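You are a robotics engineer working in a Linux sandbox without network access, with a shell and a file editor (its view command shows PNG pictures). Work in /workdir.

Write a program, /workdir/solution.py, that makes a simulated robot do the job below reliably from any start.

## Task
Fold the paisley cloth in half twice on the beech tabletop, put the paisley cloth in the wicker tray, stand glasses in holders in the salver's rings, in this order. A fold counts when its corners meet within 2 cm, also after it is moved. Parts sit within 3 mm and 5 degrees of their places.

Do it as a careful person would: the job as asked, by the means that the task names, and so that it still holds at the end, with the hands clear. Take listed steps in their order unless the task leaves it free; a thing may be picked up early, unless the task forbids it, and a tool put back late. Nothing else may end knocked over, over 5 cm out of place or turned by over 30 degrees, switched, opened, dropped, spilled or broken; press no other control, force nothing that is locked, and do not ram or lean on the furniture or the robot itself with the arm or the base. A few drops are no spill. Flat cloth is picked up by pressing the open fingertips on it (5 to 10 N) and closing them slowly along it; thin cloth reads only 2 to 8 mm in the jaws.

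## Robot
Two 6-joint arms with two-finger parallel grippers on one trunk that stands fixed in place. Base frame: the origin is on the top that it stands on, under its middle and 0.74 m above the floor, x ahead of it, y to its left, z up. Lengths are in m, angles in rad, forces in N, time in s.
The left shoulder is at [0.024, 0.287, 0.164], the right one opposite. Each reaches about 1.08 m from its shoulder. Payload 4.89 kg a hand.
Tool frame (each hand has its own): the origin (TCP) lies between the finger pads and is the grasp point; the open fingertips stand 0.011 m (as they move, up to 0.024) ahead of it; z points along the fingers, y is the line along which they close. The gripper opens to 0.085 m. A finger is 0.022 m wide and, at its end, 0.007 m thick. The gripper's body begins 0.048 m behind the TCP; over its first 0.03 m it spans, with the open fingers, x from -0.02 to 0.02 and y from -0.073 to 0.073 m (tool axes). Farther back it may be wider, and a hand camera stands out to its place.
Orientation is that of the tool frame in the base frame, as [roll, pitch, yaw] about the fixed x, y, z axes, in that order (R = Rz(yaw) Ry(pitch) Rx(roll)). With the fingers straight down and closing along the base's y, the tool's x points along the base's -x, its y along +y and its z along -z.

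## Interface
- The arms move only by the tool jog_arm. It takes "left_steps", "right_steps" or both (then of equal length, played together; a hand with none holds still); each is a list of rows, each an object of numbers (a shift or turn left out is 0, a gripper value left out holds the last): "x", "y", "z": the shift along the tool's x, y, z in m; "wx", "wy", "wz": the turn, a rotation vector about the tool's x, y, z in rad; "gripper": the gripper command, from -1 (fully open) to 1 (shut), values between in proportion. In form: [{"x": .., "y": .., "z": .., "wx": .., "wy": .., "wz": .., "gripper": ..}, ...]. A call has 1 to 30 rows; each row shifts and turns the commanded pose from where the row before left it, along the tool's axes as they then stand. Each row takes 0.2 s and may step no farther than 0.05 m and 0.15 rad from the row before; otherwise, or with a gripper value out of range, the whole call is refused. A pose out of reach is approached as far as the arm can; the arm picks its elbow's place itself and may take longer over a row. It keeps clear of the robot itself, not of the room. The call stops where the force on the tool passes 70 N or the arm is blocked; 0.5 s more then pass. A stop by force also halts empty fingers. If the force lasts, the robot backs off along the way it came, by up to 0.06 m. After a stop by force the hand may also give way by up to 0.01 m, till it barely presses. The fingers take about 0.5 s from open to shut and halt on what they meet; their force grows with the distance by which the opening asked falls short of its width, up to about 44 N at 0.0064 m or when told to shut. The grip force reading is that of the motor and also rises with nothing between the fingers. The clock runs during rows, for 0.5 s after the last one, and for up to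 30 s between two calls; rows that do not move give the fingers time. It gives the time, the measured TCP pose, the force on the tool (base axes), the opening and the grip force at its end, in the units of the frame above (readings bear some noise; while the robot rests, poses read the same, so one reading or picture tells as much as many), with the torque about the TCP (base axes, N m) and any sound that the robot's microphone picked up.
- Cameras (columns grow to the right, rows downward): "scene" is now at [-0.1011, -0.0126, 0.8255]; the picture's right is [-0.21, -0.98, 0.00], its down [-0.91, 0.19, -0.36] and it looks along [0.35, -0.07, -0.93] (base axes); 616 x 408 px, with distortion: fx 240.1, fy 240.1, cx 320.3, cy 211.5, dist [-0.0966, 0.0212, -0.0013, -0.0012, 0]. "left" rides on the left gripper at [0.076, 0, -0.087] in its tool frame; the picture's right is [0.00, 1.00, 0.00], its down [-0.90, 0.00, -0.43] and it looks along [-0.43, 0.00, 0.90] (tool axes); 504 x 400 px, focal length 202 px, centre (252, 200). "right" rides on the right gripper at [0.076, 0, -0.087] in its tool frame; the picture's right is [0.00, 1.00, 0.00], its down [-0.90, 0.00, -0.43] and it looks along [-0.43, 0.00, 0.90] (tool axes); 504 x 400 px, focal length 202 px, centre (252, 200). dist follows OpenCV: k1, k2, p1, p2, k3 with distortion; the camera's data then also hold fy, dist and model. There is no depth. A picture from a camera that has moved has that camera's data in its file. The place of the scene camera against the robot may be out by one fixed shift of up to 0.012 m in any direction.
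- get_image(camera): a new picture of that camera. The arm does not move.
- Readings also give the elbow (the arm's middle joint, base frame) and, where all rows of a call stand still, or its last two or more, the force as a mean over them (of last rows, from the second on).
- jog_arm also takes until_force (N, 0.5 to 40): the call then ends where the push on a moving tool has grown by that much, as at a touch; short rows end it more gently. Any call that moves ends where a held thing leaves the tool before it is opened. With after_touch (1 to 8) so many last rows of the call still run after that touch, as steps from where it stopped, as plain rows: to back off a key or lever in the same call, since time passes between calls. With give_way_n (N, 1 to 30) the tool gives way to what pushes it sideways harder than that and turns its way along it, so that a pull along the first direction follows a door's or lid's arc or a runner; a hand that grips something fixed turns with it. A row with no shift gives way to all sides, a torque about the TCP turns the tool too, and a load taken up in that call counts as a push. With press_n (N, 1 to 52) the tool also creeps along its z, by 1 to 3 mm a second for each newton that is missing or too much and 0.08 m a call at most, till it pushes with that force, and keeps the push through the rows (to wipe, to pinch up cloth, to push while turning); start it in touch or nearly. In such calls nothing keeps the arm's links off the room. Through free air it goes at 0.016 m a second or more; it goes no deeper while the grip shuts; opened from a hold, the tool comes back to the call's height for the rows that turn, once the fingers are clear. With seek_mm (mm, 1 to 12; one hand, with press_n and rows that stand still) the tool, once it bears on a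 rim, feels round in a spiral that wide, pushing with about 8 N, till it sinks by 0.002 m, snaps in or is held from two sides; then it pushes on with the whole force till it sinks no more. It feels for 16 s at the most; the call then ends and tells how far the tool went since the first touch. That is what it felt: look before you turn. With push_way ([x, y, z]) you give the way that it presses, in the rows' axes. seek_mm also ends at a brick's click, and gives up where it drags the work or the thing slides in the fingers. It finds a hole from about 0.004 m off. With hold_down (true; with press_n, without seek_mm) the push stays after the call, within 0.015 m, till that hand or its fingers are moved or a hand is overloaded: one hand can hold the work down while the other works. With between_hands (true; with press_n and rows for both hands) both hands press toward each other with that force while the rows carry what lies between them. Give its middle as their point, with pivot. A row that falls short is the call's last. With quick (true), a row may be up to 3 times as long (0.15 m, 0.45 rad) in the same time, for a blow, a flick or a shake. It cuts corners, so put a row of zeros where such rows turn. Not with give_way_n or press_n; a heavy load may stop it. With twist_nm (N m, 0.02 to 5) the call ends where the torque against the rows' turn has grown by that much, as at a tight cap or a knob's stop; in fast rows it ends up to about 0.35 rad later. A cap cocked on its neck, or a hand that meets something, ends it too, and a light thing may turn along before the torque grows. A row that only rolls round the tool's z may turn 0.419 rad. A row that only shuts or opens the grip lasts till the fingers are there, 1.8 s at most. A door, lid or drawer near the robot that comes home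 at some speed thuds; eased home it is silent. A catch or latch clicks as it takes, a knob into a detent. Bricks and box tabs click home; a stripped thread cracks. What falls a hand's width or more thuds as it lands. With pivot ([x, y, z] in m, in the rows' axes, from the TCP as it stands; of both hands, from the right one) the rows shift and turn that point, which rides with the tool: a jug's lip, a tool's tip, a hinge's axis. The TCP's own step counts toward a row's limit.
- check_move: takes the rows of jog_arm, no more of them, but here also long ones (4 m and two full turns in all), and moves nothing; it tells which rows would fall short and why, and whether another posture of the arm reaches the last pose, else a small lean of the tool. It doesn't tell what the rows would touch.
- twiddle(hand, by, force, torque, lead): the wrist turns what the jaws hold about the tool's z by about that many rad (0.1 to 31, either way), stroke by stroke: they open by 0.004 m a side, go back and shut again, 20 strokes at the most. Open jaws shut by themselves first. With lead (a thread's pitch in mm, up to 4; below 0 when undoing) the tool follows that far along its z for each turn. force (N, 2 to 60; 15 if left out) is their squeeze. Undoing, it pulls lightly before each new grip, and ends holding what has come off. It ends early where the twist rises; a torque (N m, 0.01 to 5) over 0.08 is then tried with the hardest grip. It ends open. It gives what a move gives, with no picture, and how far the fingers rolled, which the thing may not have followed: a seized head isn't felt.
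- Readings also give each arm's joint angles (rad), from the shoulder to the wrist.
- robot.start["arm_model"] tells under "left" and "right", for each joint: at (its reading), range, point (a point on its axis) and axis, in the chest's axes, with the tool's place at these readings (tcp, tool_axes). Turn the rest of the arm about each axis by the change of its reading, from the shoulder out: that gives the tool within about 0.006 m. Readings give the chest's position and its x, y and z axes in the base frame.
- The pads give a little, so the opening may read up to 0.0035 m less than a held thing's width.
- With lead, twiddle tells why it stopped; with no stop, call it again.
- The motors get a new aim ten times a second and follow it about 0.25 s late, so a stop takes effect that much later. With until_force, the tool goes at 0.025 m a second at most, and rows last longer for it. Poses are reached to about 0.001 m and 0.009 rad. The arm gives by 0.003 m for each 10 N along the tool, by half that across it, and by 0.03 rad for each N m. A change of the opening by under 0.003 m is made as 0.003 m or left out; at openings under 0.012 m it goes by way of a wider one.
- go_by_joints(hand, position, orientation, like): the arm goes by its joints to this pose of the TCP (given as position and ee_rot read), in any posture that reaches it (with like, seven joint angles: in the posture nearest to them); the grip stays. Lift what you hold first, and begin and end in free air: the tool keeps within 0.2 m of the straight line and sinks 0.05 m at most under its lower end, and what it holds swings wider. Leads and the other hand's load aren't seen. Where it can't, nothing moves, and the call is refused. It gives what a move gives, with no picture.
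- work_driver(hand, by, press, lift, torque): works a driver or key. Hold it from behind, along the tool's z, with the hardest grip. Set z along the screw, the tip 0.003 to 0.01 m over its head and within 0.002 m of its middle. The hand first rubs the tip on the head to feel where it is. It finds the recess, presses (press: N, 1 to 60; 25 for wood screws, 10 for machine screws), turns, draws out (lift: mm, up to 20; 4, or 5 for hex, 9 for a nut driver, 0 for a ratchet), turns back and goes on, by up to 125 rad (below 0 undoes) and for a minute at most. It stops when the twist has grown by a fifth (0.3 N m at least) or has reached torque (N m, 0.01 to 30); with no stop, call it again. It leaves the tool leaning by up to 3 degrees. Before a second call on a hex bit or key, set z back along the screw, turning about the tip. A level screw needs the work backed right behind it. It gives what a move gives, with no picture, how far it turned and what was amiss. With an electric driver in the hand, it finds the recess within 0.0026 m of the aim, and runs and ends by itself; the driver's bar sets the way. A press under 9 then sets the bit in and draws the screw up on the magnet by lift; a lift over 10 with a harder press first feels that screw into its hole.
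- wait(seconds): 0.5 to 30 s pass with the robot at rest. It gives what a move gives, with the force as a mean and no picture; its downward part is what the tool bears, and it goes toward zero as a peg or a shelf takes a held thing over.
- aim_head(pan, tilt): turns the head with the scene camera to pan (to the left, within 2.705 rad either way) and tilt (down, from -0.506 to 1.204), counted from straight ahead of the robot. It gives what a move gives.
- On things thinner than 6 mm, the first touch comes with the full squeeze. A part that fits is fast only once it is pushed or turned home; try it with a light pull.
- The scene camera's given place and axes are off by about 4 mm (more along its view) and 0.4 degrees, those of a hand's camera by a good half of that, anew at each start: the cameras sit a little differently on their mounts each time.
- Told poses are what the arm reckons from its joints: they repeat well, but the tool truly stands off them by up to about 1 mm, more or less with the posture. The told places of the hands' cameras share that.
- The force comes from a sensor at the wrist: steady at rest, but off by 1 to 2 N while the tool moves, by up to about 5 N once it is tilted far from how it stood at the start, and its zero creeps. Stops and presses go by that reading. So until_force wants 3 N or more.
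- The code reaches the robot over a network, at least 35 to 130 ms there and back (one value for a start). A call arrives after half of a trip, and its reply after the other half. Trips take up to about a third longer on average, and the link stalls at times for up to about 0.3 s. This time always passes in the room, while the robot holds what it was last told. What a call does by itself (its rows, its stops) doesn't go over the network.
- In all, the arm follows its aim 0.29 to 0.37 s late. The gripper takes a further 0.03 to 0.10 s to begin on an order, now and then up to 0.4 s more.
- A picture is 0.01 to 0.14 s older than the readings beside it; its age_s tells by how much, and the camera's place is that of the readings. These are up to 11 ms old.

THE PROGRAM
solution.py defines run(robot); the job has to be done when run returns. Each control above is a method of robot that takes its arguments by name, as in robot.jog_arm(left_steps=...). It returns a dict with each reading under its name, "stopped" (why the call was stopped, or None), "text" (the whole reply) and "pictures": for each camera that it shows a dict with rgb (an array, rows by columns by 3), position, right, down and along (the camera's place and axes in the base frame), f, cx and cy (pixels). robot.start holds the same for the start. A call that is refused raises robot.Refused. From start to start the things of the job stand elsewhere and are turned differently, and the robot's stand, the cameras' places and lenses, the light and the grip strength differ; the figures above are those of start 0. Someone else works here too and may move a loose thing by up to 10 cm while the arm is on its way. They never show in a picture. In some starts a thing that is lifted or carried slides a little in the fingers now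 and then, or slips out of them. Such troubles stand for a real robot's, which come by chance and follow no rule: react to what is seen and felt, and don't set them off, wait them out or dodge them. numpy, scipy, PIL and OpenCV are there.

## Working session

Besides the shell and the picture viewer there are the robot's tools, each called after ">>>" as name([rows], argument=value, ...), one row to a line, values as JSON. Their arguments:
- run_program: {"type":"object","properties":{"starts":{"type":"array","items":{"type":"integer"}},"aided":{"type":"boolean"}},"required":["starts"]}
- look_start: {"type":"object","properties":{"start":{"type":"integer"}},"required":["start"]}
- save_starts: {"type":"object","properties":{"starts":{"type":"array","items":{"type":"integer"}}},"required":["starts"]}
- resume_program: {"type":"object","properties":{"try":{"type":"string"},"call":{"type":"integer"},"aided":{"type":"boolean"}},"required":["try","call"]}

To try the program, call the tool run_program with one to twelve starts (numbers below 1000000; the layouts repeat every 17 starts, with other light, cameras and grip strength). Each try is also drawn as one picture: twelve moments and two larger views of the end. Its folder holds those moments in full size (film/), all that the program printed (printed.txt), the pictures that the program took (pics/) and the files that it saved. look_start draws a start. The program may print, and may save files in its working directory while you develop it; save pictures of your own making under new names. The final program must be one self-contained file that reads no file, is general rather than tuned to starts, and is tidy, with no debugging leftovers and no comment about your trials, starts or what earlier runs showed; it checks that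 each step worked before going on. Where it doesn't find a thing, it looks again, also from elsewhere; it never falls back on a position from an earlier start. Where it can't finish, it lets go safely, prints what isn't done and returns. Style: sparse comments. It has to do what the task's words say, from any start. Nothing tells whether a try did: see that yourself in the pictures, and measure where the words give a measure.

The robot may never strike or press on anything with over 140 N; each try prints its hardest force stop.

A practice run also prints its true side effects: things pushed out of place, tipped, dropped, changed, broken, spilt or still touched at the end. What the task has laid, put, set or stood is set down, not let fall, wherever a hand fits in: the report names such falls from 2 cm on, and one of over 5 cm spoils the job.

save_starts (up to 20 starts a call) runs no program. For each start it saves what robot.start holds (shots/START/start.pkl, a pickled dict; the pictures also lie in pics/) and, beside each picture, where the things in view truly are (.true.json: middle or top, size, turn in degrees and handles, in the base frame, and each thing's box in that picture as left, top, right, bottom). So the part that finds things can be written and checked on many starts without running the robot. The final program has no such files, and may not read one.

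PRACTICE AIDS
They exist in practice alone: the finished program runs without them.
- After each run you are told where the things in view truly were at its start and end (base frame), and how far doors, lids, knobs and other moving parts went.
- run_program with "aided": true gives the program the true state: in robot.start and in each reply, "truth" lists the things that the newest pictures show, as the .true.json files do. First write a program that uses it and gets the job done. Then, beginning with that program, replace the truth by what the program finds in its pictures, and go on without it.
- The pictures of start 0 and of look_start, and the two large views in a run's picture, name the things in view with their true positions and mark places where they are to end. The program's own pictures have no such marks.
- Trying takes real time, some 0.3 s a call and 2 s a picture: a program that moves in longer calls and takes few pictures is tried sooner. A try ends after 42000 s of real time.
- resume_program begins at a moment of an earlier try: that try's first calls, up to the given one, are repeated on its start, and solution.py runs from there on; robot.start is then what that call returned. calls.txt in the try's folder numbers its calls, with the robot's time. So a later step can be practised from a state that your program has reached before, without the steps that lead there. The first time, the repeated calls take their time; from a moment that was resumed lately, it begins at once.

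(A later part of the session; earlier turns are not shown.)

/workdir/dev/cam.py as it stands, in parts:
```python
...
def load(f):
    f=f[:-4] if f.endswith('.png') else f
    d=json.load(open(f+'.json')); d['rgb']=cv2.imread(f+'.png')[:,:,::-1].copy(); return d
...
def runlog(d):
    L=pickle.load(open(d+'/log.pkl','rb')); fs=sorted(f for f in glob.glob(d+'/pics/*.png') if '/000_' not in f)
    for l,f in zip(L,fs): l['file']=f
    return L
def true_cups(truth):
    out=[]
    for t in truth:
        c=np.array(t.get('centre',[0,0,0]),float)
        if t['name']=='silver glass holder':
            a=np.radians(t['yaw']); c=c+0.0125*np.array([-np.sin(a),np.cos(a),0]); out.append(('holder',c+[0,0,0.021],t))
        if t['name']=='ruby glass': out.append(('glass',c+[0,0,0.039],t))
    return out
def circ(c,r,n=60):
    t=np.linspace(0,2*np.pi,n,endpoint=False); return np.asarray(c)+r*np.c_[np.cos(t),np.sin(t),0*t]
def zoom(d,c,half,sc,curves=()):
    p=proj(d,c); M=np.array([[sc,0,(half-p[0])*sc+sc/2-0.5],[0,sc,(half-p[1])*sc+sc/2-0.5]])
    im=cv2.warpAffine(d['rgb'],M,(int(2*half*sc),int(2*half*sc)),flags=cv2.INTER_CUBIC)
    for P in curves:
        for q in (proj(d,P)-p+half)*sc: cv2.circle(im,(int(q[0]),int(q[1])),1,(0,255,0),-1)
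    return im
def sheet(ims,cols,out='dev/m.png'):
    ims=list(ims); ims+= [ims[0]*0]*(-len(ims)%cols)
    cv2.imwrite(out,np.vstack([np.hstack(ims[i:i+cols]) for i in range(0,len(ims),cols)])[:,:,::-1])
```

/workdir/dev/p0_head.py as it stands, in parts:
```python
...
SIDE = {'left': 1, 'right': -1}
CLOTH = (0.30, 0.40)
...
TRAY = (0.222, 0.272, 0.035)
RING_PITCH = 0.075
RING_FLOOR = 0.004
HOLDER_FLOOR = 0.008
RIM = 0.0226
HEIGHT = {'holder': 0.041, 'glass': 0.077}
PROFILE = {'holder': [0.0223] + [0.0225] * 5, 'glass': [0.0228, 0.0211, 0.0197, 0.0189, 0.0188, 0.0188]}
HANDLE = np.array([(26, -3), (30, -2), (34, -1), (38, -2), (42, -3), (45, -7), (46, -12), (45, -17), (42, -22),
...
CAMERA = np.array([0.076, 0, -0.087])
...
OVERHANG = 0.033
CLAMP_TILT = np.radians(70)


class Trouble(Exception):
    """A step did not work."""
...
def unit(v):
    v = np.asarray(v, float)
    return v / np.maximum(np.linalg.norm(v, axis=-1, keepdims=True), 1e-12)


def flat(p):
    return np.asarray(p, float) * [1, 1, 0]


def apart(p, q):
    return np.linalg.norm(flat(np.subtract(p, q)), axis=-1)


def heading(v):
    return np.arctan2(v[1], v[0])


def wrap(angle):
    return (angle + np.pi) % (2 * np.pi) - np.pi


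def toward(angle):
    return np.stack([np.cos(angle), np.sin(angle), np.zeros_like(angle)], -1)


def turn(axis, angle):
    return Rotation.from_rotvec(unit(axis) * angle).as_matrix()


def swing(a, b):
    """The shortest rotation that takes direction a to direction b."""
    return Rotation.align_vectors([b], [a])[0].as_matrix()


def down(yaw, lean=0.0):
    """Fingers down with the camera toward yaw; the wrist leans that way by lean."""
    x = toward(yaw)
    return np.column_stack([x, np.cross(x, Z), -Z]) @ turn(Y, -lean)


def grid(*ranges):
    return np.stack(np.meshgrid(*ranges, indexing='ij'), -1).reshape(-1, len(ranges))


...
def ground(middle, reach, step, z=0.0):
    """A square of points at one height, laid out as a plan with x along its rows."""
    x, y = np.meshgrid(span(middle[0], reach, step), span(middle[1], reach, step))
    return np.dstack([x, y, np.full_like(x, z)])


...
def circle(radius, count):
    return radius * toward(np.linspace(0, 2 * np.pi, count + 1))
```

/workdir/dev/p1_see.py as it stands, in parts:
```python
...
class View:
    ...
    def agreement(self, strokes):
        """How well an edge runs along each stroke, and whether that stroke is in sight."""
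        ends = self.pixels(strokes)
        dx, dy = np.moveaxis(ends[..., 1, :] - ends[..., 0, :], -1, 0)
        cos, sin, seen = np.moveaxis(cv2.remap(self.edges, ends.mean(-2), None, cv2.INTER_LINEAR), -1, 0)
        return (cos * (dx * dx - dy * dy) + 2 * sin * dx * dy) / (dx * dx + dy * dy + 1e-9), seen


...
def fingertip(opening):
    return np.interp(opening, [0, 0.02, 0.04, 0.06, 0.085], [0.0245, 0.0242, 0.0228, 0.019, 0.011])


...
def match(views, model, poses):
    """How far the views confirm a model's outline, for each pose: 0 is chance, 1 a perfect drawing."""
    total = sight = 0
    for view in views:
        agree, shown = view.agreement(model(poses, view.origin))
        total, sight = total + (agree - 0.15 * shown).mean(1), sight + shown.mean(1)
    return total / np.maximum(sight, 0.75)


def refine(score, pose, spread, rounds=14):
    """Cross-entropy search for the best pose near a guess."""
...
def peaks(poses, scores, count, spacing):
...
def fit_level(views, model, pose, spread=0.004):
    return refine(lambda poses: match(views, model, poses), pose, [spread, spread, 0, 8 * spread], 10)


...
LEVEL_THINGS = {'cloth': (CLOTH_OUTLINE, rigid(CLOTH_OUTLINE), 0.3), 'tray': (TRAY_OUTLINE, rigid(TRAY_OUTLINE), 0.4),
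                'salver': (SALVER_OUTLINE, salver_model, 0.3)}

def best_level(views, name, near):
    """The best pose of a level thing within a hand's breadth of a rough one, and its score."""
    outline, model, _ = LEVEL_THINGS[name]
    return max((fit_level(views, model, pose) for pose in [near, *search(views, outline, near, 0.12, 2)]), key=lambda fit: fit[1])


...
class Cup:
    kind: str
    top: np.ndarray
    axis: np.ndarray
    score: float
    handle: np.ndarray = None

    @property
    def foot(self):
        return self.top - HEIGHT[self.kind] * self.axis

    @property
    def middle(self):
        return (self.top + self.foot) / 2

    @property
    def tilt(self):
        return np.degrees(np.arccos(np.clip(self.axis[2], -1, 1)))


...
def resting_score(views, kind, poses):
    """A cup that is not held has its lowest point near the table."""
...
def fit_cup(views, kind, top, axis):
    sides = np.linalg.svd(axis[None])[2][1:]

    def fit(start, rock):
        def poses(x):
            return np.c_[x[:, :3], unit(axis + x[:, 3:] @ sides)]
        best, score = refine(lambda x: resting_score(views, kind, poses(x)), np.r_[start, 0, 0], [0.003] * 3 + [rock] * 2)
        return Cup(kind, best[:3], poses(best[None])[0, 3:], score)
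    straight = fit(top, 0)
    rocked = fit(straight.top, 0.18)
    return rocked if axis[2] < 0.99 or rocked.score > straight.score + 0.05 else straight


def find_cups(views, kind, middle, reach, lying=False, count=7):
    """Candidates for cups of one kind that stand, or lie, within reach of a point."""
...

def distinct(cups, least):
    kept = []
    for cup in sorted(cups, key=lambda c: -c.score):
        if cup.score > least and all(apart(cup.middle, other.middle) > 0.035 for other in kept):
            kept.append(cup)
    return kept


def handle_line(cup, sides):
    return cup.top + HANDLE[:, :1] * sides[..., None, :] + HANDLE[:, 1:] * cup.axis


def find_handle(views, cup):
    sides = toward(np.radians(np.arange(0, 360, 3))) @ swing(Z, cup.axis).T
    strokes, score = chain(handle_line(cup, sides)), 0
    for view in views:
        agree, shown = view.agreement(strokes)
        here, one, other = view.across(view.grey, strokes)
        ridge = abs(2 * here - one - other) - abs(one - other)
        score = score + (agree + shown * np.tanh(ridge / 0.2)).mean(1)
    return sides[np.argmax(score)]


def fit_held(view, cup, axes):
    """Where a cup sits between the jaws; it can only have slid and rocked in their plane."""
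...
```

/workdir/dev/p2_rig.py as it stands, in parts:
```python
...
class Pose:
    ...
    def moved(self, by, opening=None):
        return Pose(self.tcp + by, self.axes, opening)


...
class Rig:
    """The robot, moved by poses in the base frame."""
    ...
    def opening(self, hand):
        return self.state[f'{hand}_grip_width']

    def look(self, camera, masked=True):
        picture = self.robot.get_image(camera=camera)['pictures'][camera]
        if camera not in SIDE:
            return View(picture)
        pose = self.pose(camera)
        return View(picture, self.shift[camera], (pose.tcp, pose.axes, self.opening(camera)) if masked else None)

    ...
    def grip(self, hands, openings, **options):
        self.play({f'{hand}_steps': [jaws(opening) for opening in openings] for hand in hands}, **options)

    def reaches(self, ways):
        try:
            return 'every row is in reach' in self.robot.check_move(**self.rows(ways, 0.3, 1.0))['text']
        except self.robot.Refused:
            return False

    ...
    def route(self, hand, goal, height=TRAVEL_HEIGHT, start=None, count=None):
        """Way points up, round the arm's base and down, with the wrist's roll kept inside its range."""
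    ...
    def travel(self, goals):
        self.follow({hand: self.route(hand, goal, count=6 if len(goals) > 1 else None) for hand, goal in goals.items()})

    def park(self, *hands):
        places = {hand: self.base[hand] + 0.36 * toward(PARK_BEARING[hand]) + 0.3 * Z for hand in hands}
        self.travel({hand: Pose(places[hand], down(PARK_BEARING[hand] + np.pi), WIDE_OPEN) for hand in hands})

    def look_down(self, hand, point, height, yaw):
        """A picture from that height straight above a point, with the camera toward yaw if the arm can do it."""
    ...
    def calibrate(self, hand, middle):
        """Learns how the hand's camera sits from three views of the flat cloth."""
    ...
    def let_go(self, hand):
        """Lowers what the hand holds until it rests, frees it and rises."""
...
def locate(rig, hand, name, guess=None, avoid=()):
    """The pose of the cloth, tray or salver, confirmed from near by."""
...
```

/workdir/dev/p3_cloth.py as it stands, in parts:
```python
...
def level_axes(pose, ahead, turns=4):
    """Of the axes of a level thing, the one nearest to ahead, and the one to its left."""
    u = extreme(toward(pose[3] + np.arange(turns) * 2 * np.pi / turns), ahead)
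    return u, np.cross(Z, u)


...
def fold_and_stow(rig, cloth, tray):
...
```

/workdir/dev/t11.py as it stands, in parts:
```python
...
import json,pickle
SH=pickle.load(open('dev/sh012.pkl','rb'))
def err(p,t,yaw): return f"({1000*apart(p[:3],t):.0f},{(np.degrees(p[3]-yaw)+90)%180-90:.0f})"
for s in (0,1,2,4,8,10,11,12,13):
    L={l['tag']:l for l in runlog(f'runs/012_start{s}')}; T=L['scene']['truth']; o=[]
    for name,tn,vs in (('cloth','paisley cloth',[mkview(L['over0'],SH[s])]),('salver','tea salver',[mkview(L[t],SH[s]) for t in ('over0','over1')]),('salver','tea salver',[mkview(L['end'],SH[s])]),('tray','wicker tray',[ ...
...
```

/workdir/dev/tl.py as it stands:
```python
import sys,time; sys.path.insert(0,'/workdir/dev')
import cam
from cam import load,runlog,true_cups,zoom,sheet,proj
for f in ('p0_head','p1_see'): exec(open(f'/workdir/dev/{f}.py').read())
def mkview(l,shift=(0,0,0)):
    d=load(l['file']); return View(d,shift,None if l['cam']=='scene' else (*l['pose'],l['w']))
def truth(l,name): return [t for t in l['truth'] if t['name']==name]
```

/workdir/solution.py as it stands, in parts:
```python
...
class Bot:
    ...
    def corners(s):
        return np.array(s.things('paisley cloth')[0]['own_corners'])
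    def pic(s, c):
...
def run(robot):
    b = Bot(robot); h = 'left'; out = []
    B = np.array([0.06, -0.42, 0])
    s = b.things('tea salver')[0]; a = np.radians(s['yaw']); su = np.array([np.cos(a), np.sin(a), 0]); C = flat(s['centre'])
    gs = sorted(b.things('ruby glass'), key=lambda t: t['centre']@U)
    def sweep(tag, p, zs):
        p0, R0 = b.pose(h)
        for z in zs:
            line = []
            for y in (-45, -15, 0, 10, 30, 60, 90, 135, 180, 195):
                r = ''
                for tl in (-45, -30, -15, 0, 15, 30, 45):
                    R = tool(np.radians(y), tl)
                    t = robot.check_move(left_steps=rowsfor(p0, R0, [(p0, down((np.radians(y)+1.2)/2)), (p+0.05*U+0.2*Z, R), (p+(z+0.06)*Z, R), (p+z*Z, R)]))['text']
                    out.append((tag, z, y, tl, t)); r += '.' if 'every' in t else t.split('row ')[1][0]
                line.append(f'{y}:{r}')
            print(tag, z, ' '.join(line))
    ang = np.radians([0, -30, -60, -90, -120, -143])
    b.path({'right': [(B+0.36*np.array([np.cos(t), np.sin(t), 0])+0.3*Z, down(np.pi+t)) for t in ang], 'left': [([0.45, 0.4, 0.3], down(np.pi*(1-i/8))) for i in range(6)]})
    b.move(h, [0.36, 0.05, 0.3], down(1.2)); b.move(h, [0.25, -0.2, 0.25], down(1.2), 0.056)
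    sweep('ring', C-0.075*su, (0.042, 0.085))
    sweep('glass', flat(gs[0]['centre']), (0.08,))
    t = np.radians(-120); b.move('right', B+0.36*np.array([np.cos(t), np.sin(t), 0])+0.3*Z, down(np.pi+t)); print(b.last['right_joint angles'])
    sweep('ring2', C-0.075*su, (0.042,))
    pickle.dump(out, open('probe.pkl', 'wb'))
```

```bash
cd /workdir && sed -i "s/'salver': (SALVER_OUTLINE, salver_model, 0.3)/'salver': (SALVER_OUTLINE, salver_model, 0.23)/" dev/p1_see.py && cat > dev/p4_glass.py <<'E'


# ---------------------------------------------------------------- the glasses

@dataclass
class Seat:
    """Where a cup's foot is to rest, and how high the wall round that place is."""
    kind: str
    foot: np.ndarray
    wall: float = 0.0
    row: np.ndarray = None


@dataclass
class Bench:
    """What the last survey showed."""
    salver: np.ndarray
    cups: list
    views: list

    @property
    def rings(self):
        return self.salver[:3] + RING_PITCH * np.outer([-1, 0, 1], toward(self.salver[3]))

    def at(self, point, reach=0.02):
        return next((cup for cup in self.cups if apart(cup.middle, point) < reach and cup.tilt < 35), None)

    def loose(self, kind):
        return [cup for cup in self.cups if cup.kind == kind and not any(self.at(ring) is cup for ring in self.rings)]

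    @property
    def missing(self):
        glasses = [cup for cup in self.cups if cup.kind == 'glass']
        covered = len(glasses) - len(self.loose('glass'))
        holders = len(self.cups) - len(glasses) + covered
        return [kind for kind, count in (('glass', len(glasses)), ('holder', holders)) if count < len(self.rings)]


def survey(rig, salver, middle):
    """Finds the salver and all cups, looking further afield while some are missing."""
    def views_of(spot):
        bearing = heading(spot - rig.base['left'])
        return [rig.look_down('left', spot + 0.045 * toward(bearing + roll), height, bearing + roll)
                for roll, height in ((3.7, 0.3), (2.2, 0.34))]
    views = views_of(middle)
    pose, score = best_level(views, 'salver', salver)
    bench = Bench(pose if score > LEVEL_THINGS['salver'][2] else locate(rig, 'left', 'salver', salver), [], views)
    for spot in [middle, bench.salver[:3], *(middle + 0.22 * toward(np.radians([45, 105, 165, 225])))]:
        try:
            views = views if spot is middle else views_of(spot)
        except Trouble:
            continue
        for kind, lying in (('glass', False), ('holder', False), ('glass', True), ('holder', True)):
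            if kind in bench.missing:
                bench.cups = distinct(bench.cups + find_cups(views, kind, spot, 0.21, lying), CUP_SEEN)
        for cup in bench.cups:
            if cup.kind == 'holder' and cup.handle is None:
                cup.handle = find_handle(views, cup)
        if not bench.missing:
            break
    return bench


def free_seats(bench, cup, cloth=None):
    """Bare level places for a cup, the best first."""
    plan = ground(cup.middle, 0.22, 0.003, 0.004)
    rough, colours = [], []
    for view in bench.views:
        colours.append(cv2.GaussianBlur(np.log(view.at(view.rgb, plan) + 25), None, 1.0))
        slope = cv2.morphologyEx(colours[-1], cv2.MORPH_GRADIENT, np.ones((3, 3))).max(2) + 1 - view.at(view.clear, plan)
        rough.append(cv2.dilate(slope, cv2.getStructuringElement(cv2.MORPH_ELLIPSE, (17, 17))))
    cost = np.min(rough, 0) + 0.5 * apart(plan, cup.middle) + 0.3 * (colours[0].mean(2) < np.median(colours[0]) - 0.5)
    keep_off = [(other.middle, 0.07) for other in bench.cups if other is not cup]
    for point, distance in keep_off + [(ring, 0.085) for ring in bench.rings] + [(np.zeros(3), 0.12)]:
        cost[apart(plan, point) < distance] = 9
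    inward = unit(flat(-bench.salver[:3]))
    cost[(plan - bench.salver[:3]) @ inward < 0.03] = 9
    if cloth is not None:
        u, v = level_axes(cloth, cloth[:3], 2)
        cost[(abs((plan - cloth[:3]) @ np.c_[u, v]) < np.array(CLOTH) / 2 + 0.075).all(-1)] = 9
    return [Seat('table', flat(spot)) for spot in peaks(plan.reshape(-1, 3), -cost.ravel(), 3, 0.05)]


def hand_balls(opening):
    """Balls (x, y, z, radius) that cover the gripper, in the tool's frame."""
    pad = opening / 2 + 0.0035
    half = [(x, pad, z, 0.004) for x in (-0.008, 0, 0.008) for z in (fingertip(opening) - 0.003, 0.003, -0.012)]
    half += [(0, pad + 0.009, -0.024, 0.01), (0, (pad + 0.07) / 2, -0.042, 0.012)]
    half += [(x, y, -0.06, 0.012) for x in (-0.008, 0.008) for y in (0.01, 0.035, 0.061)]
    back = [(0, 0, -0.12, 0.045), (0, 0, -0.17, 0.045), (0.045, 0, -0.09, 0.018), (*CAMERA, 0.018)]
    return np.r_[half, np.multiply(half, [1, -1, 1, 1]), back]


def cup_balls(cup):
    rim = circle(RIM - 0.004, 12) @ swing(Z, cup.axis).T
    points = [cup.top - depth * cup.axis + rim for depth in np.linspace(0.004, HEIGHT[cup.kind] - 0.004, 5)]
    points = np.concatenate(points + ([] if cup.handle is None else [handle_line(cup, cup.handle)]))
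    return np.c_[points, np.full(len(points), 0.004)]


def clearance(balls, poses, cups, floor, handles=()):
    """The least gap between balls that ride on the tool and the cups or the floor, for each pose."""
    points = np.array([pose.tcp + balls[:, :3] @ pose.axes.T for pose in poses])
    gaps = [points[..., 2] - floor]
    for cup in cups:
        along = (points - cup.middle) @ cup.axis
        wide = np.linalg.norm(points - cup.middle - along[..., None] * cup.axis, axis=-1) - RIM
        high = abs(along) - HEIGHT[cup.kind] / 2
        gaps.append(np.hypot(np.maximum(wide, 0), np.maximum(high, 0)) + np.minimum(np.maximum(wide, high), 0))
    for cup in [*cups, *handles]:
        if cup.handle is not None:
            gaps.append(np.linalg.norm(points[:, :, None] - handle_line(cup, cup.handle), axis=-1).min(-1) - 0.003)
    return (np.min(gaps, 0) - balls[:, 3]).min(1)


def carried(cup, before, after):
    """The cup after the hand that holds it has gone from one pose to another."""
    spin = after.axes @ before.axes.T
    return replace(cup, top=after.tcp + spin @ (cup.top - before.tcp), axis=spin @ cup.axis,
                   handle=None if cup.handle is None else spin @ cup.handle)


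def seated(cup, hand, seat):
    """The hand's pose that stands the cup it holds on the seat."""
    spin = swing(cup.axis, Z)
    return Pose(seat.foot + spin @ (hand.tcp - cup.foot), spin @ hand.axes)


def plan_grasp(rig, cup, seat, others):
    """The hand's poses for taking a cup and for seating it: clear of its neighbours and within reach."""
    lying = cup.tilt > 45
    leans, yaws = np.radians([42, 52] if lying else [0, 12, 22, 32]), np.radians(np.arange(0, 360, 5))
    frame, depth = swing(Z, cup.axis) @ turn(Z, heading(cup.axis)), 0.025 if lying else 0.0125
    choices = grid(leans, yaws)

    def hands(top, axes):
        return [Pose(top - axes @ (depth * Z + 0.008 * down(yaw, lean)[:, 2]), axes @ down(yaw, lean)) for lean, yaw in choices]

    def crowding(poses, floor, handles):
        gaps = [clearance(hand_balls(GRASP_OPEN), [pose.moved(k * Z) for pose in poses], others, floor, handles) for k in (0, 0.015, 0.03)]
        gap = np.min(gaps, 0)
        return np.where(gap > -0.001, 150 * np.maximum(0.008 - gap, 0), np.inf).reshape(len(leans), -1)
    picks, puts = hands(cup.top, frame), hands(seat.foot + HEIGHT[cup.kind] * Z, np.eye(3))
    floor = cup_balls(cup)[:, 2].min() - (0.012 if lying else 0.004)
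    pick_cost = crowding(picks, floor, [cup]) + 3 * np.reshape([abs(pose.axes[2, 1]) for pose in picks], (len(leans), -1))
    put_cost = crowding(puts, 0.011, []) + 0.5 * abs(leans - np.radians(15))[:, None]
    turned = wrap(yaws - yaws[:, None])
    pair_cost = 0.15 * abs(wrap(turned - heading(cup.axis)))
    if cup.handle is not None and seat.row is not None:
        askew = abs(toward(heading(cup.handle @ frame) + turned) @ seat.row)
        pair_cost = pair_cost + np.where(askew < 0.8, askew, np.inf)

    def way(pose):
        return rig.route('left', pose.moved(0.06 * Z, GRASP_OPEN)) + [pose]
    cleared = set()
    for _ in range(120):
        cost = pick_cost[:, :, None] + put_cost[:, None, :] + pair_cost
        lean, i, j = np.unravel_index(np.argmin(cost), cost.shape)
        if np.isinf(cost[lean, i, j]):
            break
        pick, put = picks[lean * len(yaws) + i], puts[lean * len(yaws) + j]
        for pose, costs, k in ((put, put_cost, j), (pick, pick_cost, i)):
            if id(pose) not in cleared and not rig.reaches({'left': way(pose)}):
                costs[lean] += 0.4 * (abs(wrap(yaws - yaws[k])) < 0.3)
                costs[lean, k] = np.inf
                break
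            cleared.add(id(pose))
        else:
            if rig.reaches({'left': way(pick) + carry_way(rig, cup, pick, put, seat, others) + [put]}):
                return pick, put
            pick_cost[lean, i] += 0.2
            put_cost[lean, j] += 0.2
    return None


def carry_way(rig, cup, pick, put, seat, others):
    """The lowest way from the pick to just above the seat on which nothing is brushed."""
    balls = cup_balls(cup)
    balls = np.r_[hand_balls(2 * RIM), np.c_[(balls[:, :3] - pick.tcp) @ pick.axes, balls[:, 3]]]
    hover = put.moved((seat.wall + 0.014) * Z)
    for height in hover.tcp[2] + np.arange(0, 0.1, 0.01):
        dense = rig.route('left', hover, height, pick, 24)[:-1]
        if dense[0].tcp[2] > pick.tcp[2] + 0.012 and clearance(balls, dense, others, 0.011).min() > 0.008:
            break
    return dense[::4] + [hover]


def look_again(rig, bench, cup, yaw):
    """A near view of a cup, to sharpen its place and to see that it is still there."""
    view = rig.look_down('left', cup.middle + 0.02 * toward(yaw), 0.24, yaw)
    near = fit_cup([view], cup.kind, cup.top, cup.axis)
    if near.score < CUP_SEEN - 0.1 or apart(near.middle, cup.middle) > 0.007:
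        raise Trouble(f'the {cup.kind} is no longer where it was')
    return replace(fit_cup([view, view, *bench.views], cup.kind, cup.top, cup.axis), handle=cup.handle)


def check_seat(rig, bench, seat, yaw):
    if seat.kind == 'holder':
        return replace(seat, foot=flat(look_again(rig, bench, bench.at(seat.foot), yaw).top) + seat.foot[2] * Z)
    if seat.kind == 'ring':
        view = rig.look_down('left', seat.foot + 0.02 * toward(yaw), 0.22, yaw)
        pose, score = best_level([view], 'salver', bench.salver)
        if score < LEVEL_THINGS['salver'][2] or apart(pose[:3], bench.salver[:3]) > 0.007:
            raise Trouble('the salver is no longer where it was')
        rings = replace(bench, salver=fit_level([view, view, *bench.views], salver_model, pose, 0.001)[0]).rings
        return replace(seat, foot=rings[np.argmin(apart(rings, seat.foot))] + RING_FLOOR * Z)
    return seat


def take(rig, pick):
    rig.travel({'left': pick.moved(0.05 * Z, GRASP_OPEN)})
    if rig.move('left', pick, step=0.01, until_force=6) and rig.pose('left').tcp[2] > pick.tcp[2] + 0.005:
        raise Trouble('the fingers met something on their way down')
    rig.grip(['left'], [0.052, 0, 0])
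    if not 0.036 < rig.opening('left') < 0.051:
        raise Trouble('the fingers did not close on a cup')


def lower_into(rig, cup, seat):
    """Lowers the held cup until it rests, and tries a little to each side where it lands on the wall."""
    hand = rig.pose('left')
    seen = fit_held(rig.look('left', masked=False), cup, hand.axes)
    slid = np.linalg.norm(seen.foot - cup.foot) > 0.006
    first, second = (seated(guess, hand, seat) for guess in ((seen, cup) if slid else (cup, seen)))
    ahead = unit(flat(first.axes[:, 0]))
    tries = [first, second] + [first.moved(0.004 * step) for step in (ahead, -ahead, np.cross(Z, ahead), np.cross(ahead, Z))]
    for put in tries:
        rig.move('left', put.moved((seat.wall + 0.012) * Z), step=0.02)
        touched = rig.move('left', put.moved(-0.008 * Z), step=0.004, until_force=4)
        left = rig.pose('left').tcp[2] - put.tcp[2]
        if touched and (not seat.wall or left < 0.6 * seat.wall):
            return
        if not touched:
            raise Trouble(f'the {cup.kind} met nothing where its seat was')
        rig.move('left', rig.pose('left').moved(0.008 * Z))
    raise Trouble(f'the {cup.kind} would not go into its seat')


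def transfer(rig, bench, cup, seats):
    others = [other for other in bench.cups if other is not cup]
    for seat in seats:
        plan = plan_grasp(rig, cup, seat, others)
        if plan:
            break
    else:
        raise Trouble(f'no way was found to move the {cup.kind}')
    pick, put = plan
    aim = check_seat(rig, bench, seat, heading(put.axes[:, 0]))
    near = look_again(rig, bench, cup, heading(pick.axes[:, 0]))
    pick, put = pick.moved(near.middle - cup.middle), put.moved(aim.foot - seat.foot)
    cup = replace(cup, top=cup.top + near.middle - cup.middle)
    take(rig, pick)
    pick = rig.pose('left')
    rig.move('left', *carry_way(rig, cup, pick, put, aim, others), step=0.03)
    lower_into(rig, carried(cup, pick, rig.pose('left')), aim)
    pose = rig.pose('left')
    rig.move('left', pose.moved(0, 0.054), pose.moved(0, 0.062), pose, pose.moved(0.07 * Z), step=0.02)


def next_move(rig, bench, failures):
    """The cup to move next and the seats to try for it; None when every ring has its glass."""
    rings = sorted(bench.rings, key=lambda ring: apart(ring, rig.base['right']))
    row, moves = toward(bench.salver[3]), {'holder': [], 'glass': []}
    for ring in rings:
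        cup = bench.at(ring)
        into_ring = Seat('ring', ring + RING_FLOOR * Z, RING_WALL, row)
        if cup and apart(cup.top, ring) > 0.0045 + 0.002 * (cup.kind == 'glass'):
            moves['holder'].append((cup, [into_ring] if cup.kind == 'holder' else free_seats(bench, cup)))
        elif not cup or cup.kind == 'holder':
            kind = 'glass' if cup else 'holder'
            seat = Seat('holder', flat(cup.top) + (RING_FLOOR + HOLDER_FLOOR) * Z, HEIGHT['holder'] - HOLDER_FLOOR) if cup else into_ring
            for loose in sorted(bench.loose(kind), key=lambda c: apart(c.middle, ring) + 0.05 * (c.tilt > 10)):
                moves[kind].append((loose, [seat] if loose.tilt < 45 else free_seats(bench, loose)))
            if not bench.loose(kind):
                moves[kind].append(None)
    moves = moves['holder'] + moves['glass']
    if moves and not any(moves):
        raise Trouble('a glass or a holder was not found')
    moves = [move for move in moves if move]
    return moves[failures // 2 % len(moves)] if moves else None


def work_middle(bench):
    points = np.array([cup.middle for cup in bench.cups] + list(bench.rings))
    (x, y), _ = cv2.minEnclosingCircle(np.float32(points[:, :2]))
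    return np.array([x, y, 0])


def persist(rig, bench, choose, rounds):
    """Surveys and makes the chosen move in turn, until there is none."""
    failures = 0
    for _ in range(rounds):
        try:
            move = choose(bench, failures)
            if not move:
                return bench
            transfer(rig, bench, *move)
            failures = 0
        except Trouble as trouble:
            print(f'Trying again: {trouble}.')
            failures += 1
            rig.let_go('left')
        bench = survey(rig, bench.salver, work_middle(bench))
    raise Trouble('the cups could not all be put in place')


def clear_cloth(rig, bench, cloth):
    """Stands any cup that lies on or against the cloth out of its way."""
    u, v = level_axes(cloth, cloth[:3], 2)

    def choose(bench, _):
        for cup in bench.cups:
            if (abs((cup_balls(cup)[:, :3] - cloth[:3]) @ np.c_[u, v]) < np.array(CLOTH) / 2 + 0.01).all(1).any():
                return cup, free_seats(bench, cup, cloth)
        return None
    return persist(rig, bench, choose, 8)
E
cat > dev/p5_run.py <<'E'


# ---------------------------------------------------------------- the job

def do_job(rig, steps):
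    rig.park('left', 'right')
    cloth = locate(rig, 'left', 'cloth')
    rig.calibrate('left', cloth[:3])
    tray = locate(rig, 'left', 'tray', avoid=[cloth])
    salver = locate(rig, 'left', 'salver', avoid=[cloth, tray])
    bench = survey(rig, salver, salver[:3] + 0.12 * unit(flat(-salver[:3])))
    bench = clear_cloth(rig, bench, cloth)
    rig.park('left')
    fold_and_stow(rig, cloth, tray)
    steps.pop(0)
    rig.park('right')
    bench = survey(rig, bench.salver, work_middle(bench))
    persist(rig, bench, lambda bench, failures: next_move(rig, bench, failures), 24)
    steps.pop(0)
    rig.park('left')


def run(robot):
    rig = Rig(robot)
    steps = ['folding the cloth and laying it in the tray', 'standing the glasses in the rings']
    try:
        do_job(rig, steps)
    except Trouble as trouble:
        print(f'Stopped: {trouble}. Not done: {"; ".join(steps) or "nothing"}.')
        for hand in SIDE:
            try:
                rig.let_go(hand)
            except Trouble:
                rig.grip([hand], [rig.opening(hand) + 0.016] * 3)
E
python3 - <<'E'
h=open('/workdir/dev/p0_head.py').read()
h=h.replace("CLAMP_TILT = np.radians(70)\n","CLAMP_TILT = np.radians(70)\nGRASP_OPEN = 0.064\nCUP_SEEN = 0.52\n").replace("RING_FLOOR = 0.004\n","RING_FLOOR, RING_WALL = 0.004, 0.007\n")
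open('/workdir/dev/p0_head.py','w').write(h)
E
cat > dev/wrap.py <<'E'


# ================================================================ dev logging
import pickle, sys, time, traceback
np.set_printoptions(suppress=True, precision=4, linewidth=200)
LOG = []
def _stack():
    f, out = sys._getframe(2), []
    while f and f.f_code.co_name != 'run':
        out.append(f'{f.f_code.co_name}:{f.f_lineno}'); f = f.f_back
    return out
class Spy:
    def __init__(s, robot): s._r, s.n, s.checks = robot, 0, 0
    def __getattr__(s, k):
        a = getattr(s._r, k)
        if k in ('start', 'Refused'): return a
        def call(**kw):
            r = a(**kw); s.n += 1
            if k == 'check_move': s.checks += 1; LOG.append(dict(n=s.n, k=k, stack=_stack(), text=r['text'][:300])); return r
            LOG.append(dict(n=s.n, k=k, stack=_stack(), kw={a: b for a, b in kw.items() if 'steps' not in a}, shift=dict(RIG[0].shift),
                            **{a: b for a, b in r.items() if a not in ('pictures', 'text')}, text=r['text'] if r.get('stopped') else ''))
            return r
        return call
RIG = []
def _trace(name):
    f = globals()[name]
    def g(*a, **k):
        t = time.process_time()
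        try: r = f(*a, **k)
        except Trouble as e: LOG.append(dict(k='trouble', name=name, text=str(e))); raise
        o = r
        if name == 'survey': o = (r.salver, [vars(c) for c in r.cups])
        elif name == 'plan_grasp': o = r and [vars(p) for p in r]
        elif name == 'clamp_overhang': o = (vars(r[0]), r[1])
        elif name == 'free_seats': o = [vars(p) for p in r]
        elif hasattr(r, '__dataclass_fields__'): o = dict(vars(r))
        LOG.append(dict(k='ret', name=name, out=o, cpu=time.process_time()-t, stack=_stack()))
        return r
    globals()[name] = g
for _n in ('locate best_level camera_shift table_edge find_table top_corner pinch_near_corners first_fold clamp_overhang clamp_place second_fold stow '
           'survey plan_grasp look_again check_seat fit_held lower_into transfer free_seats').split(): _trace(_n)
_init = Rig.__init__
def _init2(s, robot): _init(s, robot); RIG.append(s)
Rig.__init__ = _init2
_run = run
def run(robot):
    spy = Spy(robot)
    try: _run(spy)
    except Exception: print(traceback.format_exc()[-900:])
    finally: pickle.dump(LOG, open('log.pkl', 'wb'))
    print('calls', spy.n, 'checks', spy.checks, 't', RIG[0].state['time'])
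E
cat > dev/build.sh <<'E'
#!/bin/bash
# build.sh [final | extra files]
cd /workdir; cat dev/p0_head.py dev/p1_see.py dev/p2_rig.py dev/p3_cloth.py dev/p4_glass.py dev/p5_run.py > dev/full.py
if [ "$1" = final ]; then cp dev/full.py solution.py; else cat dev/full.py "$@" dev/wrap.py > solution.py; fi
python3 -c "import solution" && python3 -m pyflakes dev/full.py 2>/dev/null; wc -l solution.py
E
chmod +x dev/build.sh; dev/build.sh
sed -i "s/for f in ('p0_head','p1_see')/for f in ('p0_head','p1_see','p2_rig','p3_cloth','p4_glass')/" dev/tl.py
cat > dev/t12.py <<'E'
from tl import *
import pickle,tl
SH=pickle.load(open('dev/sh012.pkl','rb')); ims=[]
class Fake:
    Refused=ValueError
    start=pickle.load(open('shots/8/start.pkl','rb'))
    def check_move(s,**k): assert len(k['left_steps'])<=30,len(k['left_steps']); return dict(text='every row is in reach')
for s in (8,10,11,12):
    L={l['tag']:l for l in runlog(f'runs/012_start{s}')}; T=L['scene']['truth']
    vs=[mkview(L[t],SH[s]) for t in ('over0','over1')]; rig=Rig(Fake()); it=iter(vs); rig.look_down=lambda *a: next(it)
    t=truth(L['scene'],'tea salver')[0]; S=np.r_[flat(t['centre']),np.radians(t['yaw'])]
    t=truth(L['scene'],'paisley cloth')[0]; C=np.r_[flat(t['centre']),heading(np.subtract(t['own_corners'][1],t['own_corners'][0]))]
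    t0=time.time(); b=survey(rig,S,S[:3]+0.12*unit(flat(-S[:3]))); print(s,[(c.kind[0],round(c.score,2),round(c.tilt)) for c in b.cups],time.time()-t0)
    g=[c for c in b.cups if c.tilt>45][0]; seats=free_seats(b,g,C); t0=time.time()
    for cup,st in ((g,seats[0]),(lambda m:(m[0],m[1][0]))(next_move(rig,b,0))):
        o=[c for c in b.cups if c is not cup]; p=plan_grasp(rig,cup,st,o)
        print([(np.round(x.tcp,3),round(np.degrees(heading(x.axes[:,0]))),round(np.degrees(np.arccos(-x.axes[2,2])))) for x in p],np.round(carry_way(rig,cup,*p,st,o)[1].tcp[2],3),round(time.time()-t0,1))
    d=dict(vs[1].picture,position=vs[1].origin)
    ims.append(zoom(d,g.middle,110,2,[cam.circ(x.foot,0.02,40//(k+1)) for k,x in enumerate(seats)]))
sheet(ims,4)
E
python3 dev/t12.py
```

```text
1312 solution.py
8 [('g', 1.06, 1), ('g', 1.03, 0), ('h', 0.94, 0), ('h', 0.94, 17), ('h', 0.91, 0), ('g', 0.8, 85)] 11.485081672668457
[(array([0.173, 0.036, 0.032]), -137, 43), (array([ 0.132, -0.106,  0.058]), -75, 42)] 0.082 0.1
[(array([ 0.057, -0.228,  0.049]), 0, 12), (array([ 0.185, -0.327,  0.04 ]), 0, 12)] 0.061 0.3
10 [('g', 1.08, 0), ('h', 1.06, 17), ('g', 1.04, 0), ('h', 0.97, 12), ('h', 0.83, 15), ('g', 0.58, 17)] 7.029461622238159Traceback (most recent call last):
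  File "/workdir/dev/t12.py", line 14, in <module>
    g=[c for c in b.cups if c.tilt>45][0]; seats=free_seats(b,g,C); t0=time.time()
      ~~~~~~~~~~~~~~~~~~~~~~~~~~~~~~~~^^^
IndexError: list index out of range
```

View /workdir/dev/m.png

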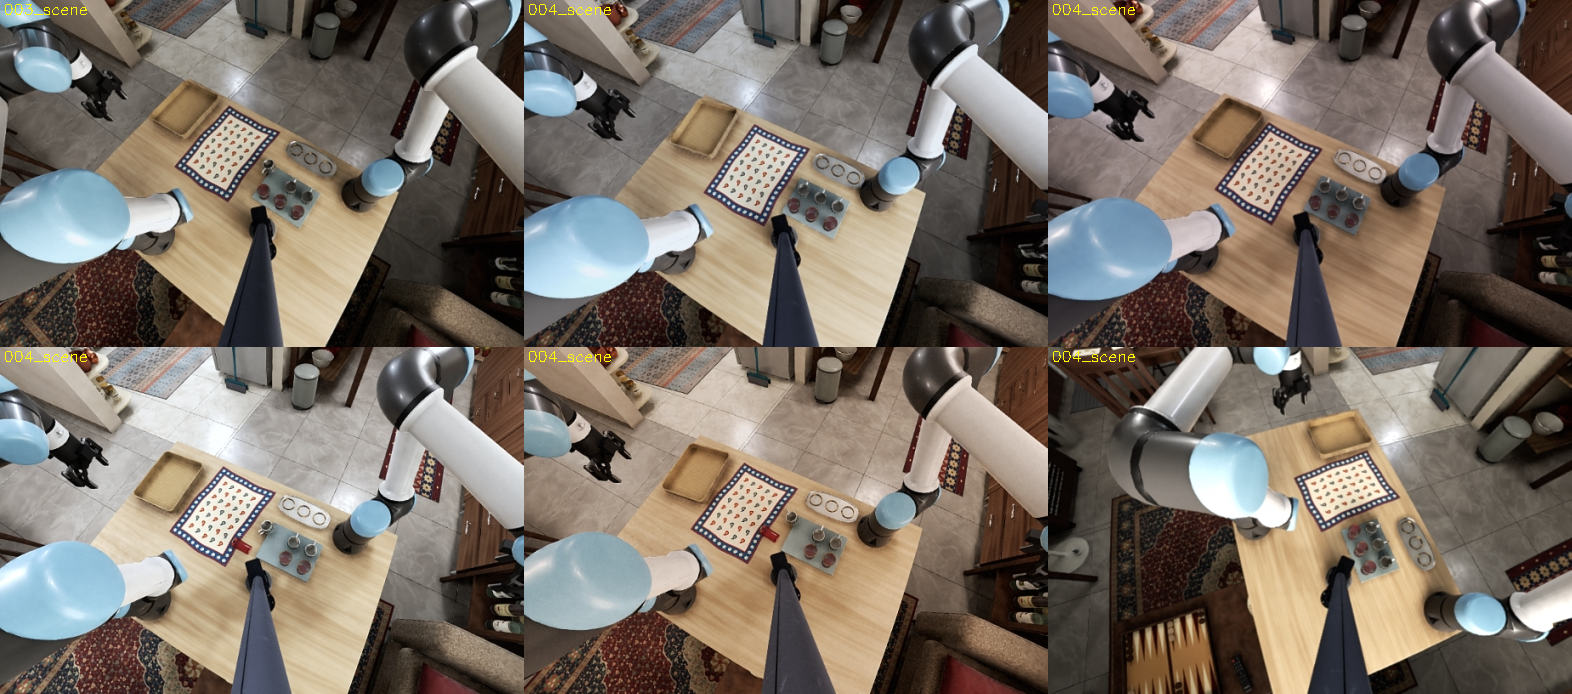

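```bash
cd /workdir && cat > dev/t13.py <<'E'
from tl import *
import pickle,tl
SH=pickle.load(open('dev/sh012.pkl','rb'))
def two(views,kind,top):
    def fit(start,rock):
        poses=lambda x: np.c_[x[:,:3],unit(Z+np.c_[x[:,3:],0*x[:,0]])]
        b,s=refine(lambda x: resting_score(views,kind,poses(x)),np.r_[start,0,0],[0.003]*3+[rock]*2); return Cup(kind,b[:3],poses(b[None])[0,3:],s)
    a=fit(top,0); return a,fit(a.top,0.18)
D=[]
for s in (0,1,2,4,8,10,11,12,13):
    L={l['tag']:l for l in runlog(f'runs/012_start{s}')}; vs=[mkview(L[t],SH[s]) for t in ('over0','over1')]
    cs=[mkview(L[t],SH[s]) for t in ('cal0','cal1','cal2','cal3')]
    for k,p,t in true_cups(L['scene']['truth']):
        if k=='holder': D.append((s,vs,cs,p,t))
for pr in ([.0223]+[.0225]*5,[.0228]+[.0235]*5,[.0228]+[.0225]*5):
  PROFILE['holder']=pr; print(pr)
  for use in (0,1):
    o=[];z=[]
    for s,vs,cs,p,t in D:
        a,b=two(vs+cs[1:3]*use,'holder',p); o.append(f"{'*' if t['tilt']>3 else ''}{100*(b.score-a.score):.0f}/{b.tilt:.0f}")
        if t['tilt']<3: z.append([*(1000*(a.top-p)),100*a.score])
    print(' '.join(o),np.round(np.mean(z,0),1),np.round(np.std(z,0),1))
E
python3 dev/t13.py
```

```text
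[0.0223, 0.0225, 0.0225, 0.0225, 0.0225, 0.0225]
1/3 5/5 *33/18 2/6 6/5 6/7 7/12 2/3 5/3 1/3 7/5 6/3 0/0 3/3 *39/17 7/12 7/5 *29/15 2/2 6/7 *36/14 7/13 6/4 6/8 5/8 3/4 5/3 [ 0.7  0.8  2.  86.6] [1.3 1.2 1.5 6.4]
1/3 7/3 *39/17 2/6 8/13 3/7 7/12 1/2 1/1 1/3 3/2 9/3 0/0 3/3 *41/17 7/12 10/16 *37/14 2/2 7/7 *41/14 7/13 6/4 6/6 5/12 1/1 3/3 [ 0.8  0.7  0.1 80.4] [1.3 1.3 3.  8.1]
[0.0228, 0.0235, 0.0235, 0.0235, 0.0235, 0.0235]
2/3 6/5 *34/20 2/3 8/5 6/4 2/12 4/14 6/6 3/2 8/4 7/3 0/1 4/4 *42/19 3/7 9/5 *35/17 1/2 6/4 *40/17 5/3 7/6 6/4 4/11 5/4 5/4 [ 0.5  0.3 -1.  85. ] [1.3 1.  1.9 6.3]
2/3 5/2 *45/17 2/3 5/5 3/3 2/12 1/1 2/2 3/2 3/4 5/3 0/1 3/3 *42/18 3/7 6/5 *46/16 1/2 5/3 *47/17 5/3 6/6 2/2 3/11 1/2 2/2 [ 0.5  0.3 -1.5 80.8] [1.3 1.1 2.1 7.2]
[0.0228, 0.0225, 0.0225, 0.0225, 0.0225, 0.0225]
2/3 8/5 *35/18 2/2 7/5 7/4 6/12 5/14 7/5 2/4 9/4 8/3 0/1 3/3 *43/19 5/12 9/5 *36/17 1/2 6/3 *41/16 4/3 7/6 7/3 5/12 4/5 7/4 [ 0.5  0.4 -1.  86.5] [1.3 1.1 2.  6.3]
2/3 6/2 *46/17 2/2 5/6 4/3 6/12 1/1 3/2 2/4 3/6 5/3 0/1 4/3 *44/18 5/12 7/5 *47/16 1/2 6/3 *48/17 4/3 6/6 4/6 5/12 0/2 4/2 [ 0.5  0.3 -1.5 82.1] [1.3 1.1 2.2 7.2]
```

```bash
cd /workdir && python3 - <<'E'
def sub(f,a,b,n=1):
    s=open(f).read(); assert a in s,(f,a); open(f,'w').write(s.replace(a,b))
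sub('dev/p0_head.py',"[0.0223] + [0.0225] * 5","[0.0226] * 6")
sub('dev/p0_head.py',"CUP_SEEN = 0.52","CUP_SEEN, CUP_SURE = 0.5, 0.72")
sub('dev/p1_see.py',"straight.score + 0.05","straight.score + 0.17")
sub('dev/p1_see.py',"""        if cup.score > least and all(apart(cup.middle, other.middle) > 0.035 for other in kept):""",
"""        alike = sum(other.kind == cup.kind for other in kept)
        if cup.score > CUP_SEEN and alike < RINGS and all(apart(cup.middle, other.middle) > 0.035 for other in kept):""")
sub('dev/p1_see.py',"def distinct(cups, least):","def distinct(cups):")
sub('dev/p0_head.py',"RING_PITCH = 0.075","RINGS, RING_PITCH = 3, 0.075")
s=open('dev/p4_glass.py').read()
a=s.index("    @property\n    def missing"); b=s.index("def survey")
s=s[:a]+'''    def lacks(self, kind, least=CUP_SEEN):
        """Whether fewer cups of a kind were seen than there are rings; a glass in a ring hides its holder."""
        seen = [cup for cup in self.cups if cup.kind == kind and cup.score > least]
        hidden = [cup for cup in map(self.at, self.rings) if cup and cup.kind != kind and kind == 'holder']
        return len(seen + hidden) < RINGS


'''+s[b:]
s=s.replace("""            if kind in bench.missing:
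                bench.cups = distinct(bench.cups + find_cups(views, kind, spot, 0.21, lying), CUP_SEEN)""","""            if bench.lacks(kind, CUP_SURE if kind == 'glass' else CUP_SEEN):
                bench.cups = distinct(bench.cups + find_cups(views, kind, spot, 0.21, lying))""")
s=s.replace("        if not bench.missing:\n","        if not any(map(bench.lacks, HEIGHT)):\n")
a=s.index("    for put in tries:"); b=s.index("def transfer")
s=s[:a]+'''
    def sink(put):
        rig.move('left', put.moved((seat.wall + 0.012) * Z), step=0.02)
        if not rig.move('left', put.moved(-0.009 * Z), step=0.004, until_force=4):
            raise Trouble(f'the {cup.kind} met nothing where its seat was')
        return rig.pose('left').tcp[2] - put.tcp[2]
    short = []
    for put in tries:
        short.append(sink(put))
        if not seat.wall or short[-1] < 0.6 * seat.wall:
            return
        rig.move('left', rig.pose('left').moved(0.01 * Z))
    if min(short) > 0.015:
        raise Trouble(f'the {cup.kind} would not go into its seat')
    sink(tries[np.argmin(short)])


'''+s[b:]
open('dev/p4_glass.py','w').write(s)
E
python3 dev/t12.py
```

```text
8 [('g', 1.06, 1), ('g', 1.03, 0), ('h', 0.96, 18), ('h', 0.94, 0), ('h', 0.9, 0), ('g', 0.8, 85)] 9.576979398727417
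[(array([0.173, 0.036, 0.032]), -137, 43), (array([ 0.132, -0.106,  0.058]), -75, 42)] 0.082 0.1
[(array([ 0.057, -0.229,  0.047]), 0, 12), (array([ 0.185, -0.327,  0.04 ]), 0, 12)] 0.061 0.2
10 [('g', 1.08, 0), ('g', 1.04, 0), ('h', 0.98, 0), ('h', 0.91, 0), ('h', 0.86, 16), ('g', 0.64, 80)] 8.597793579101562
[(array([0.246, 0.02 , 0.033]), -143, 38), (array([ 0.168, -0.075,  0.058]), -80, 42)] 0.082 0.1
[(array([ 0.071, -0.201,  0.047]), -80, 12), (array([ 0.2  , -0.325,  0.04 ]), -70, 12)] 0.061 0.2
11 [('g', 1.07, 0), ('g', 1.01, 0), ('h', 0.98, 15), ('h', 0.97, 0), ('g', 0.96, 84), ('h', 0.93, 0)] 8.551536321640015
[(array([0.191, 0.017, 0.031]), -142, 42), (array([ 0.126, -0.088,  0.058]), -65, 42)] 0.082 0.1
[(array([ 0.053, -0.231,  0.048]), -75, 12), (array([ 0.172, -0.344,  0.04 ]), -70, 12)] 0.061 0.2
12 [('h', 0.89, 0), ('h', 0.88, 0), ('g', 0.88, 0), ('g', 0.87, 0), ('h', 0.79, 0), ('g', 0.67, 8)] 8.46183443069458Traceback (most recent call last):
  File "/workdir/dev/t12.py", line 14, in <module>
    g=[c for c in b.cups if c.tilt>45][0]; seats=free_seats(b,g,C); t0=time.time()
      ~~~~~~~~~~~~~~~~~~~~~~~~~~~~~~~~^^^
IndexError: list index out of range
```

```bash
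cd /workdir && cat > dev/ed.py <<'E'
def sub(f,a,b):
    f='/workdir/dev/'+f; s=open(f).read(); assert a in s,(f,a); open(f,'w').write(s.replace(a,b))
def cut(f,a,b,new):
    f='/workdir/dev/'+f; s=open(f).read(); i=s.index(a); j=s.index(b,i) if b else len(s); open(f,'w').write(s[:i]+new+s[j:])
E
cd dev && python3 - <<'E'
from ed import *
sub('p1_see.py',"    score: float\n    handle","    score: float\n    views: list\n    handle")
sub('p1_see.py',"poses(best[None])[0, 3:], score)","poses(best[None])[0, 3:], score, views)")
sub('p1_see.py',"def find_handle(views, cup):","def find_handle(cup):")
sub('p1_see.py',"""    for view in views:
        agree, shown = view.agreement(strokes)
        here""","""    for view in cup.views:
        agree, shown = view.agreement(strokes)
        here""")
cut('p4_glass.py',"def survey(","def free_seats",'''def two_views(rig, spot, height):
    bearing = heading(spot - rig.base['left'])
    return [rig.look_down('left', spot + 0.045 * toward(bearing + roll), height + more, bearing + roll)
            for roll, more in ((3.7, 0), (2.2, 0.03))]


def study(rig, cup):
    """What a doubtful or lying cup turns out to be from near by."""
    try:
        views = two_views(rig, cup.middle, 0.21)
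    except Trouble:
        return [cup]
    return [found for lying in (False, True) for found in find_cups(views, cup.kind, cup.middle, 0.05, lying, 3)]


def survey(rig, salver, middle):
    """Finds the salver and all cups, looking further afield while some are missing."""
    views = two_views(rig, middle, 0.3)
    pose, score = best_level(views, 'salver', salver)
    bench = Bench(pose if score > LEVEL_THINGS['salver'][2] else locate(rig, 'left', 'salver', salver), [], views)
    for spot in [middle, bench.salver[:3], *(middle + 0.22 * toward(np.radians([45, 105, 165, 225])))]:
        try:
            views = views if spot is middle else two_views(rig, spot, 0.3)
        except Trouble:
            continue
        for kind, lying in (('glass', False), ('holder', False), ('glass', True), ('holder', True)):
            if bench.lacks(kind, CUP_SURE if kind == 'glass' else CUP_SEEN):
                bench.cups = distinct(bench.cups + find_cups(views, kind, spot, 0.21, lying))
        for cup in [cup for cup in bench.cups if cup.views is views and (cup.score < CUP_SURE or cup.tilt > 45)]:
            bench.cups = distinct(bench.without(cup) + study(rig, cup))
        if not any(map(bench.lacks, HEIGHT)):
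            break
    for cup in bench.cups:
        cup.handle = find_handle(cup) if cup.kind == 'holder' else None
    return bench


''')
sub('p4_glass.py',"    def loose(self, kind):","    def without(self, cup):\n        return [other for other in self.cups if other is not cup]\n\n    def loose(self, kind):")
sub('p4_glass.py',"for other in bench.cups if other is not cup]\n    for point","for other in bench.without(cup)]\n    for point")
sub('p4_glass.py',"    others = [other for other in bench.cups if other is not cup]\n    for seat","    others = bench.without(cup)\n    for seat")
sub('p4_glass.py',"fit_cup([view, view, *bench.views], cup.kind","fit_cup([view, view, *cup.views], cup.kind")
sub('p4_glass.py',"def look_again(rig, bench, cup, yaw)","def look_again(rig, cup, yaw)")
sub('p4_glass.py',"look_again(rig, bench, ","look_again(rig, ")
sub('wrap.py',"[vars(c) for c in r.cups]","[dict(vars(c), views=None) for c in r.cups]")
sub('wrap.py',"o = dict(vars(r))","o = dict(vars(r), views=None)")
E
cd ..; cat > dev/only_glass.py <<'E'

_fs = fold_and_stow
def fold_and_stow(rig, cloth, tray):
    if int(rig.robot.start['left_position'][0]*1e4+.5) not in GLASS_ONLY: _fs(rig, cloth, tray); raise Trouble('cloth only')
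_key = {0:0.5408,1:0.5545,2:0.6435,3:0.6349,4:0.5612,5:0.5485,6:0.5448,7:0.558,8:0.537,9:0.555,10:0.5659,11:0.543,12:0.6051,13:0.5303,14:0.6206,15:0.5313,16:0.5606}
GLASS_ONLY = [int(_key[k]*1e4+.5) for k in (0, 2, 8, 12)]
E
dev/build.sh dev/only_glass.py
```

```text
1339 solution.py
```

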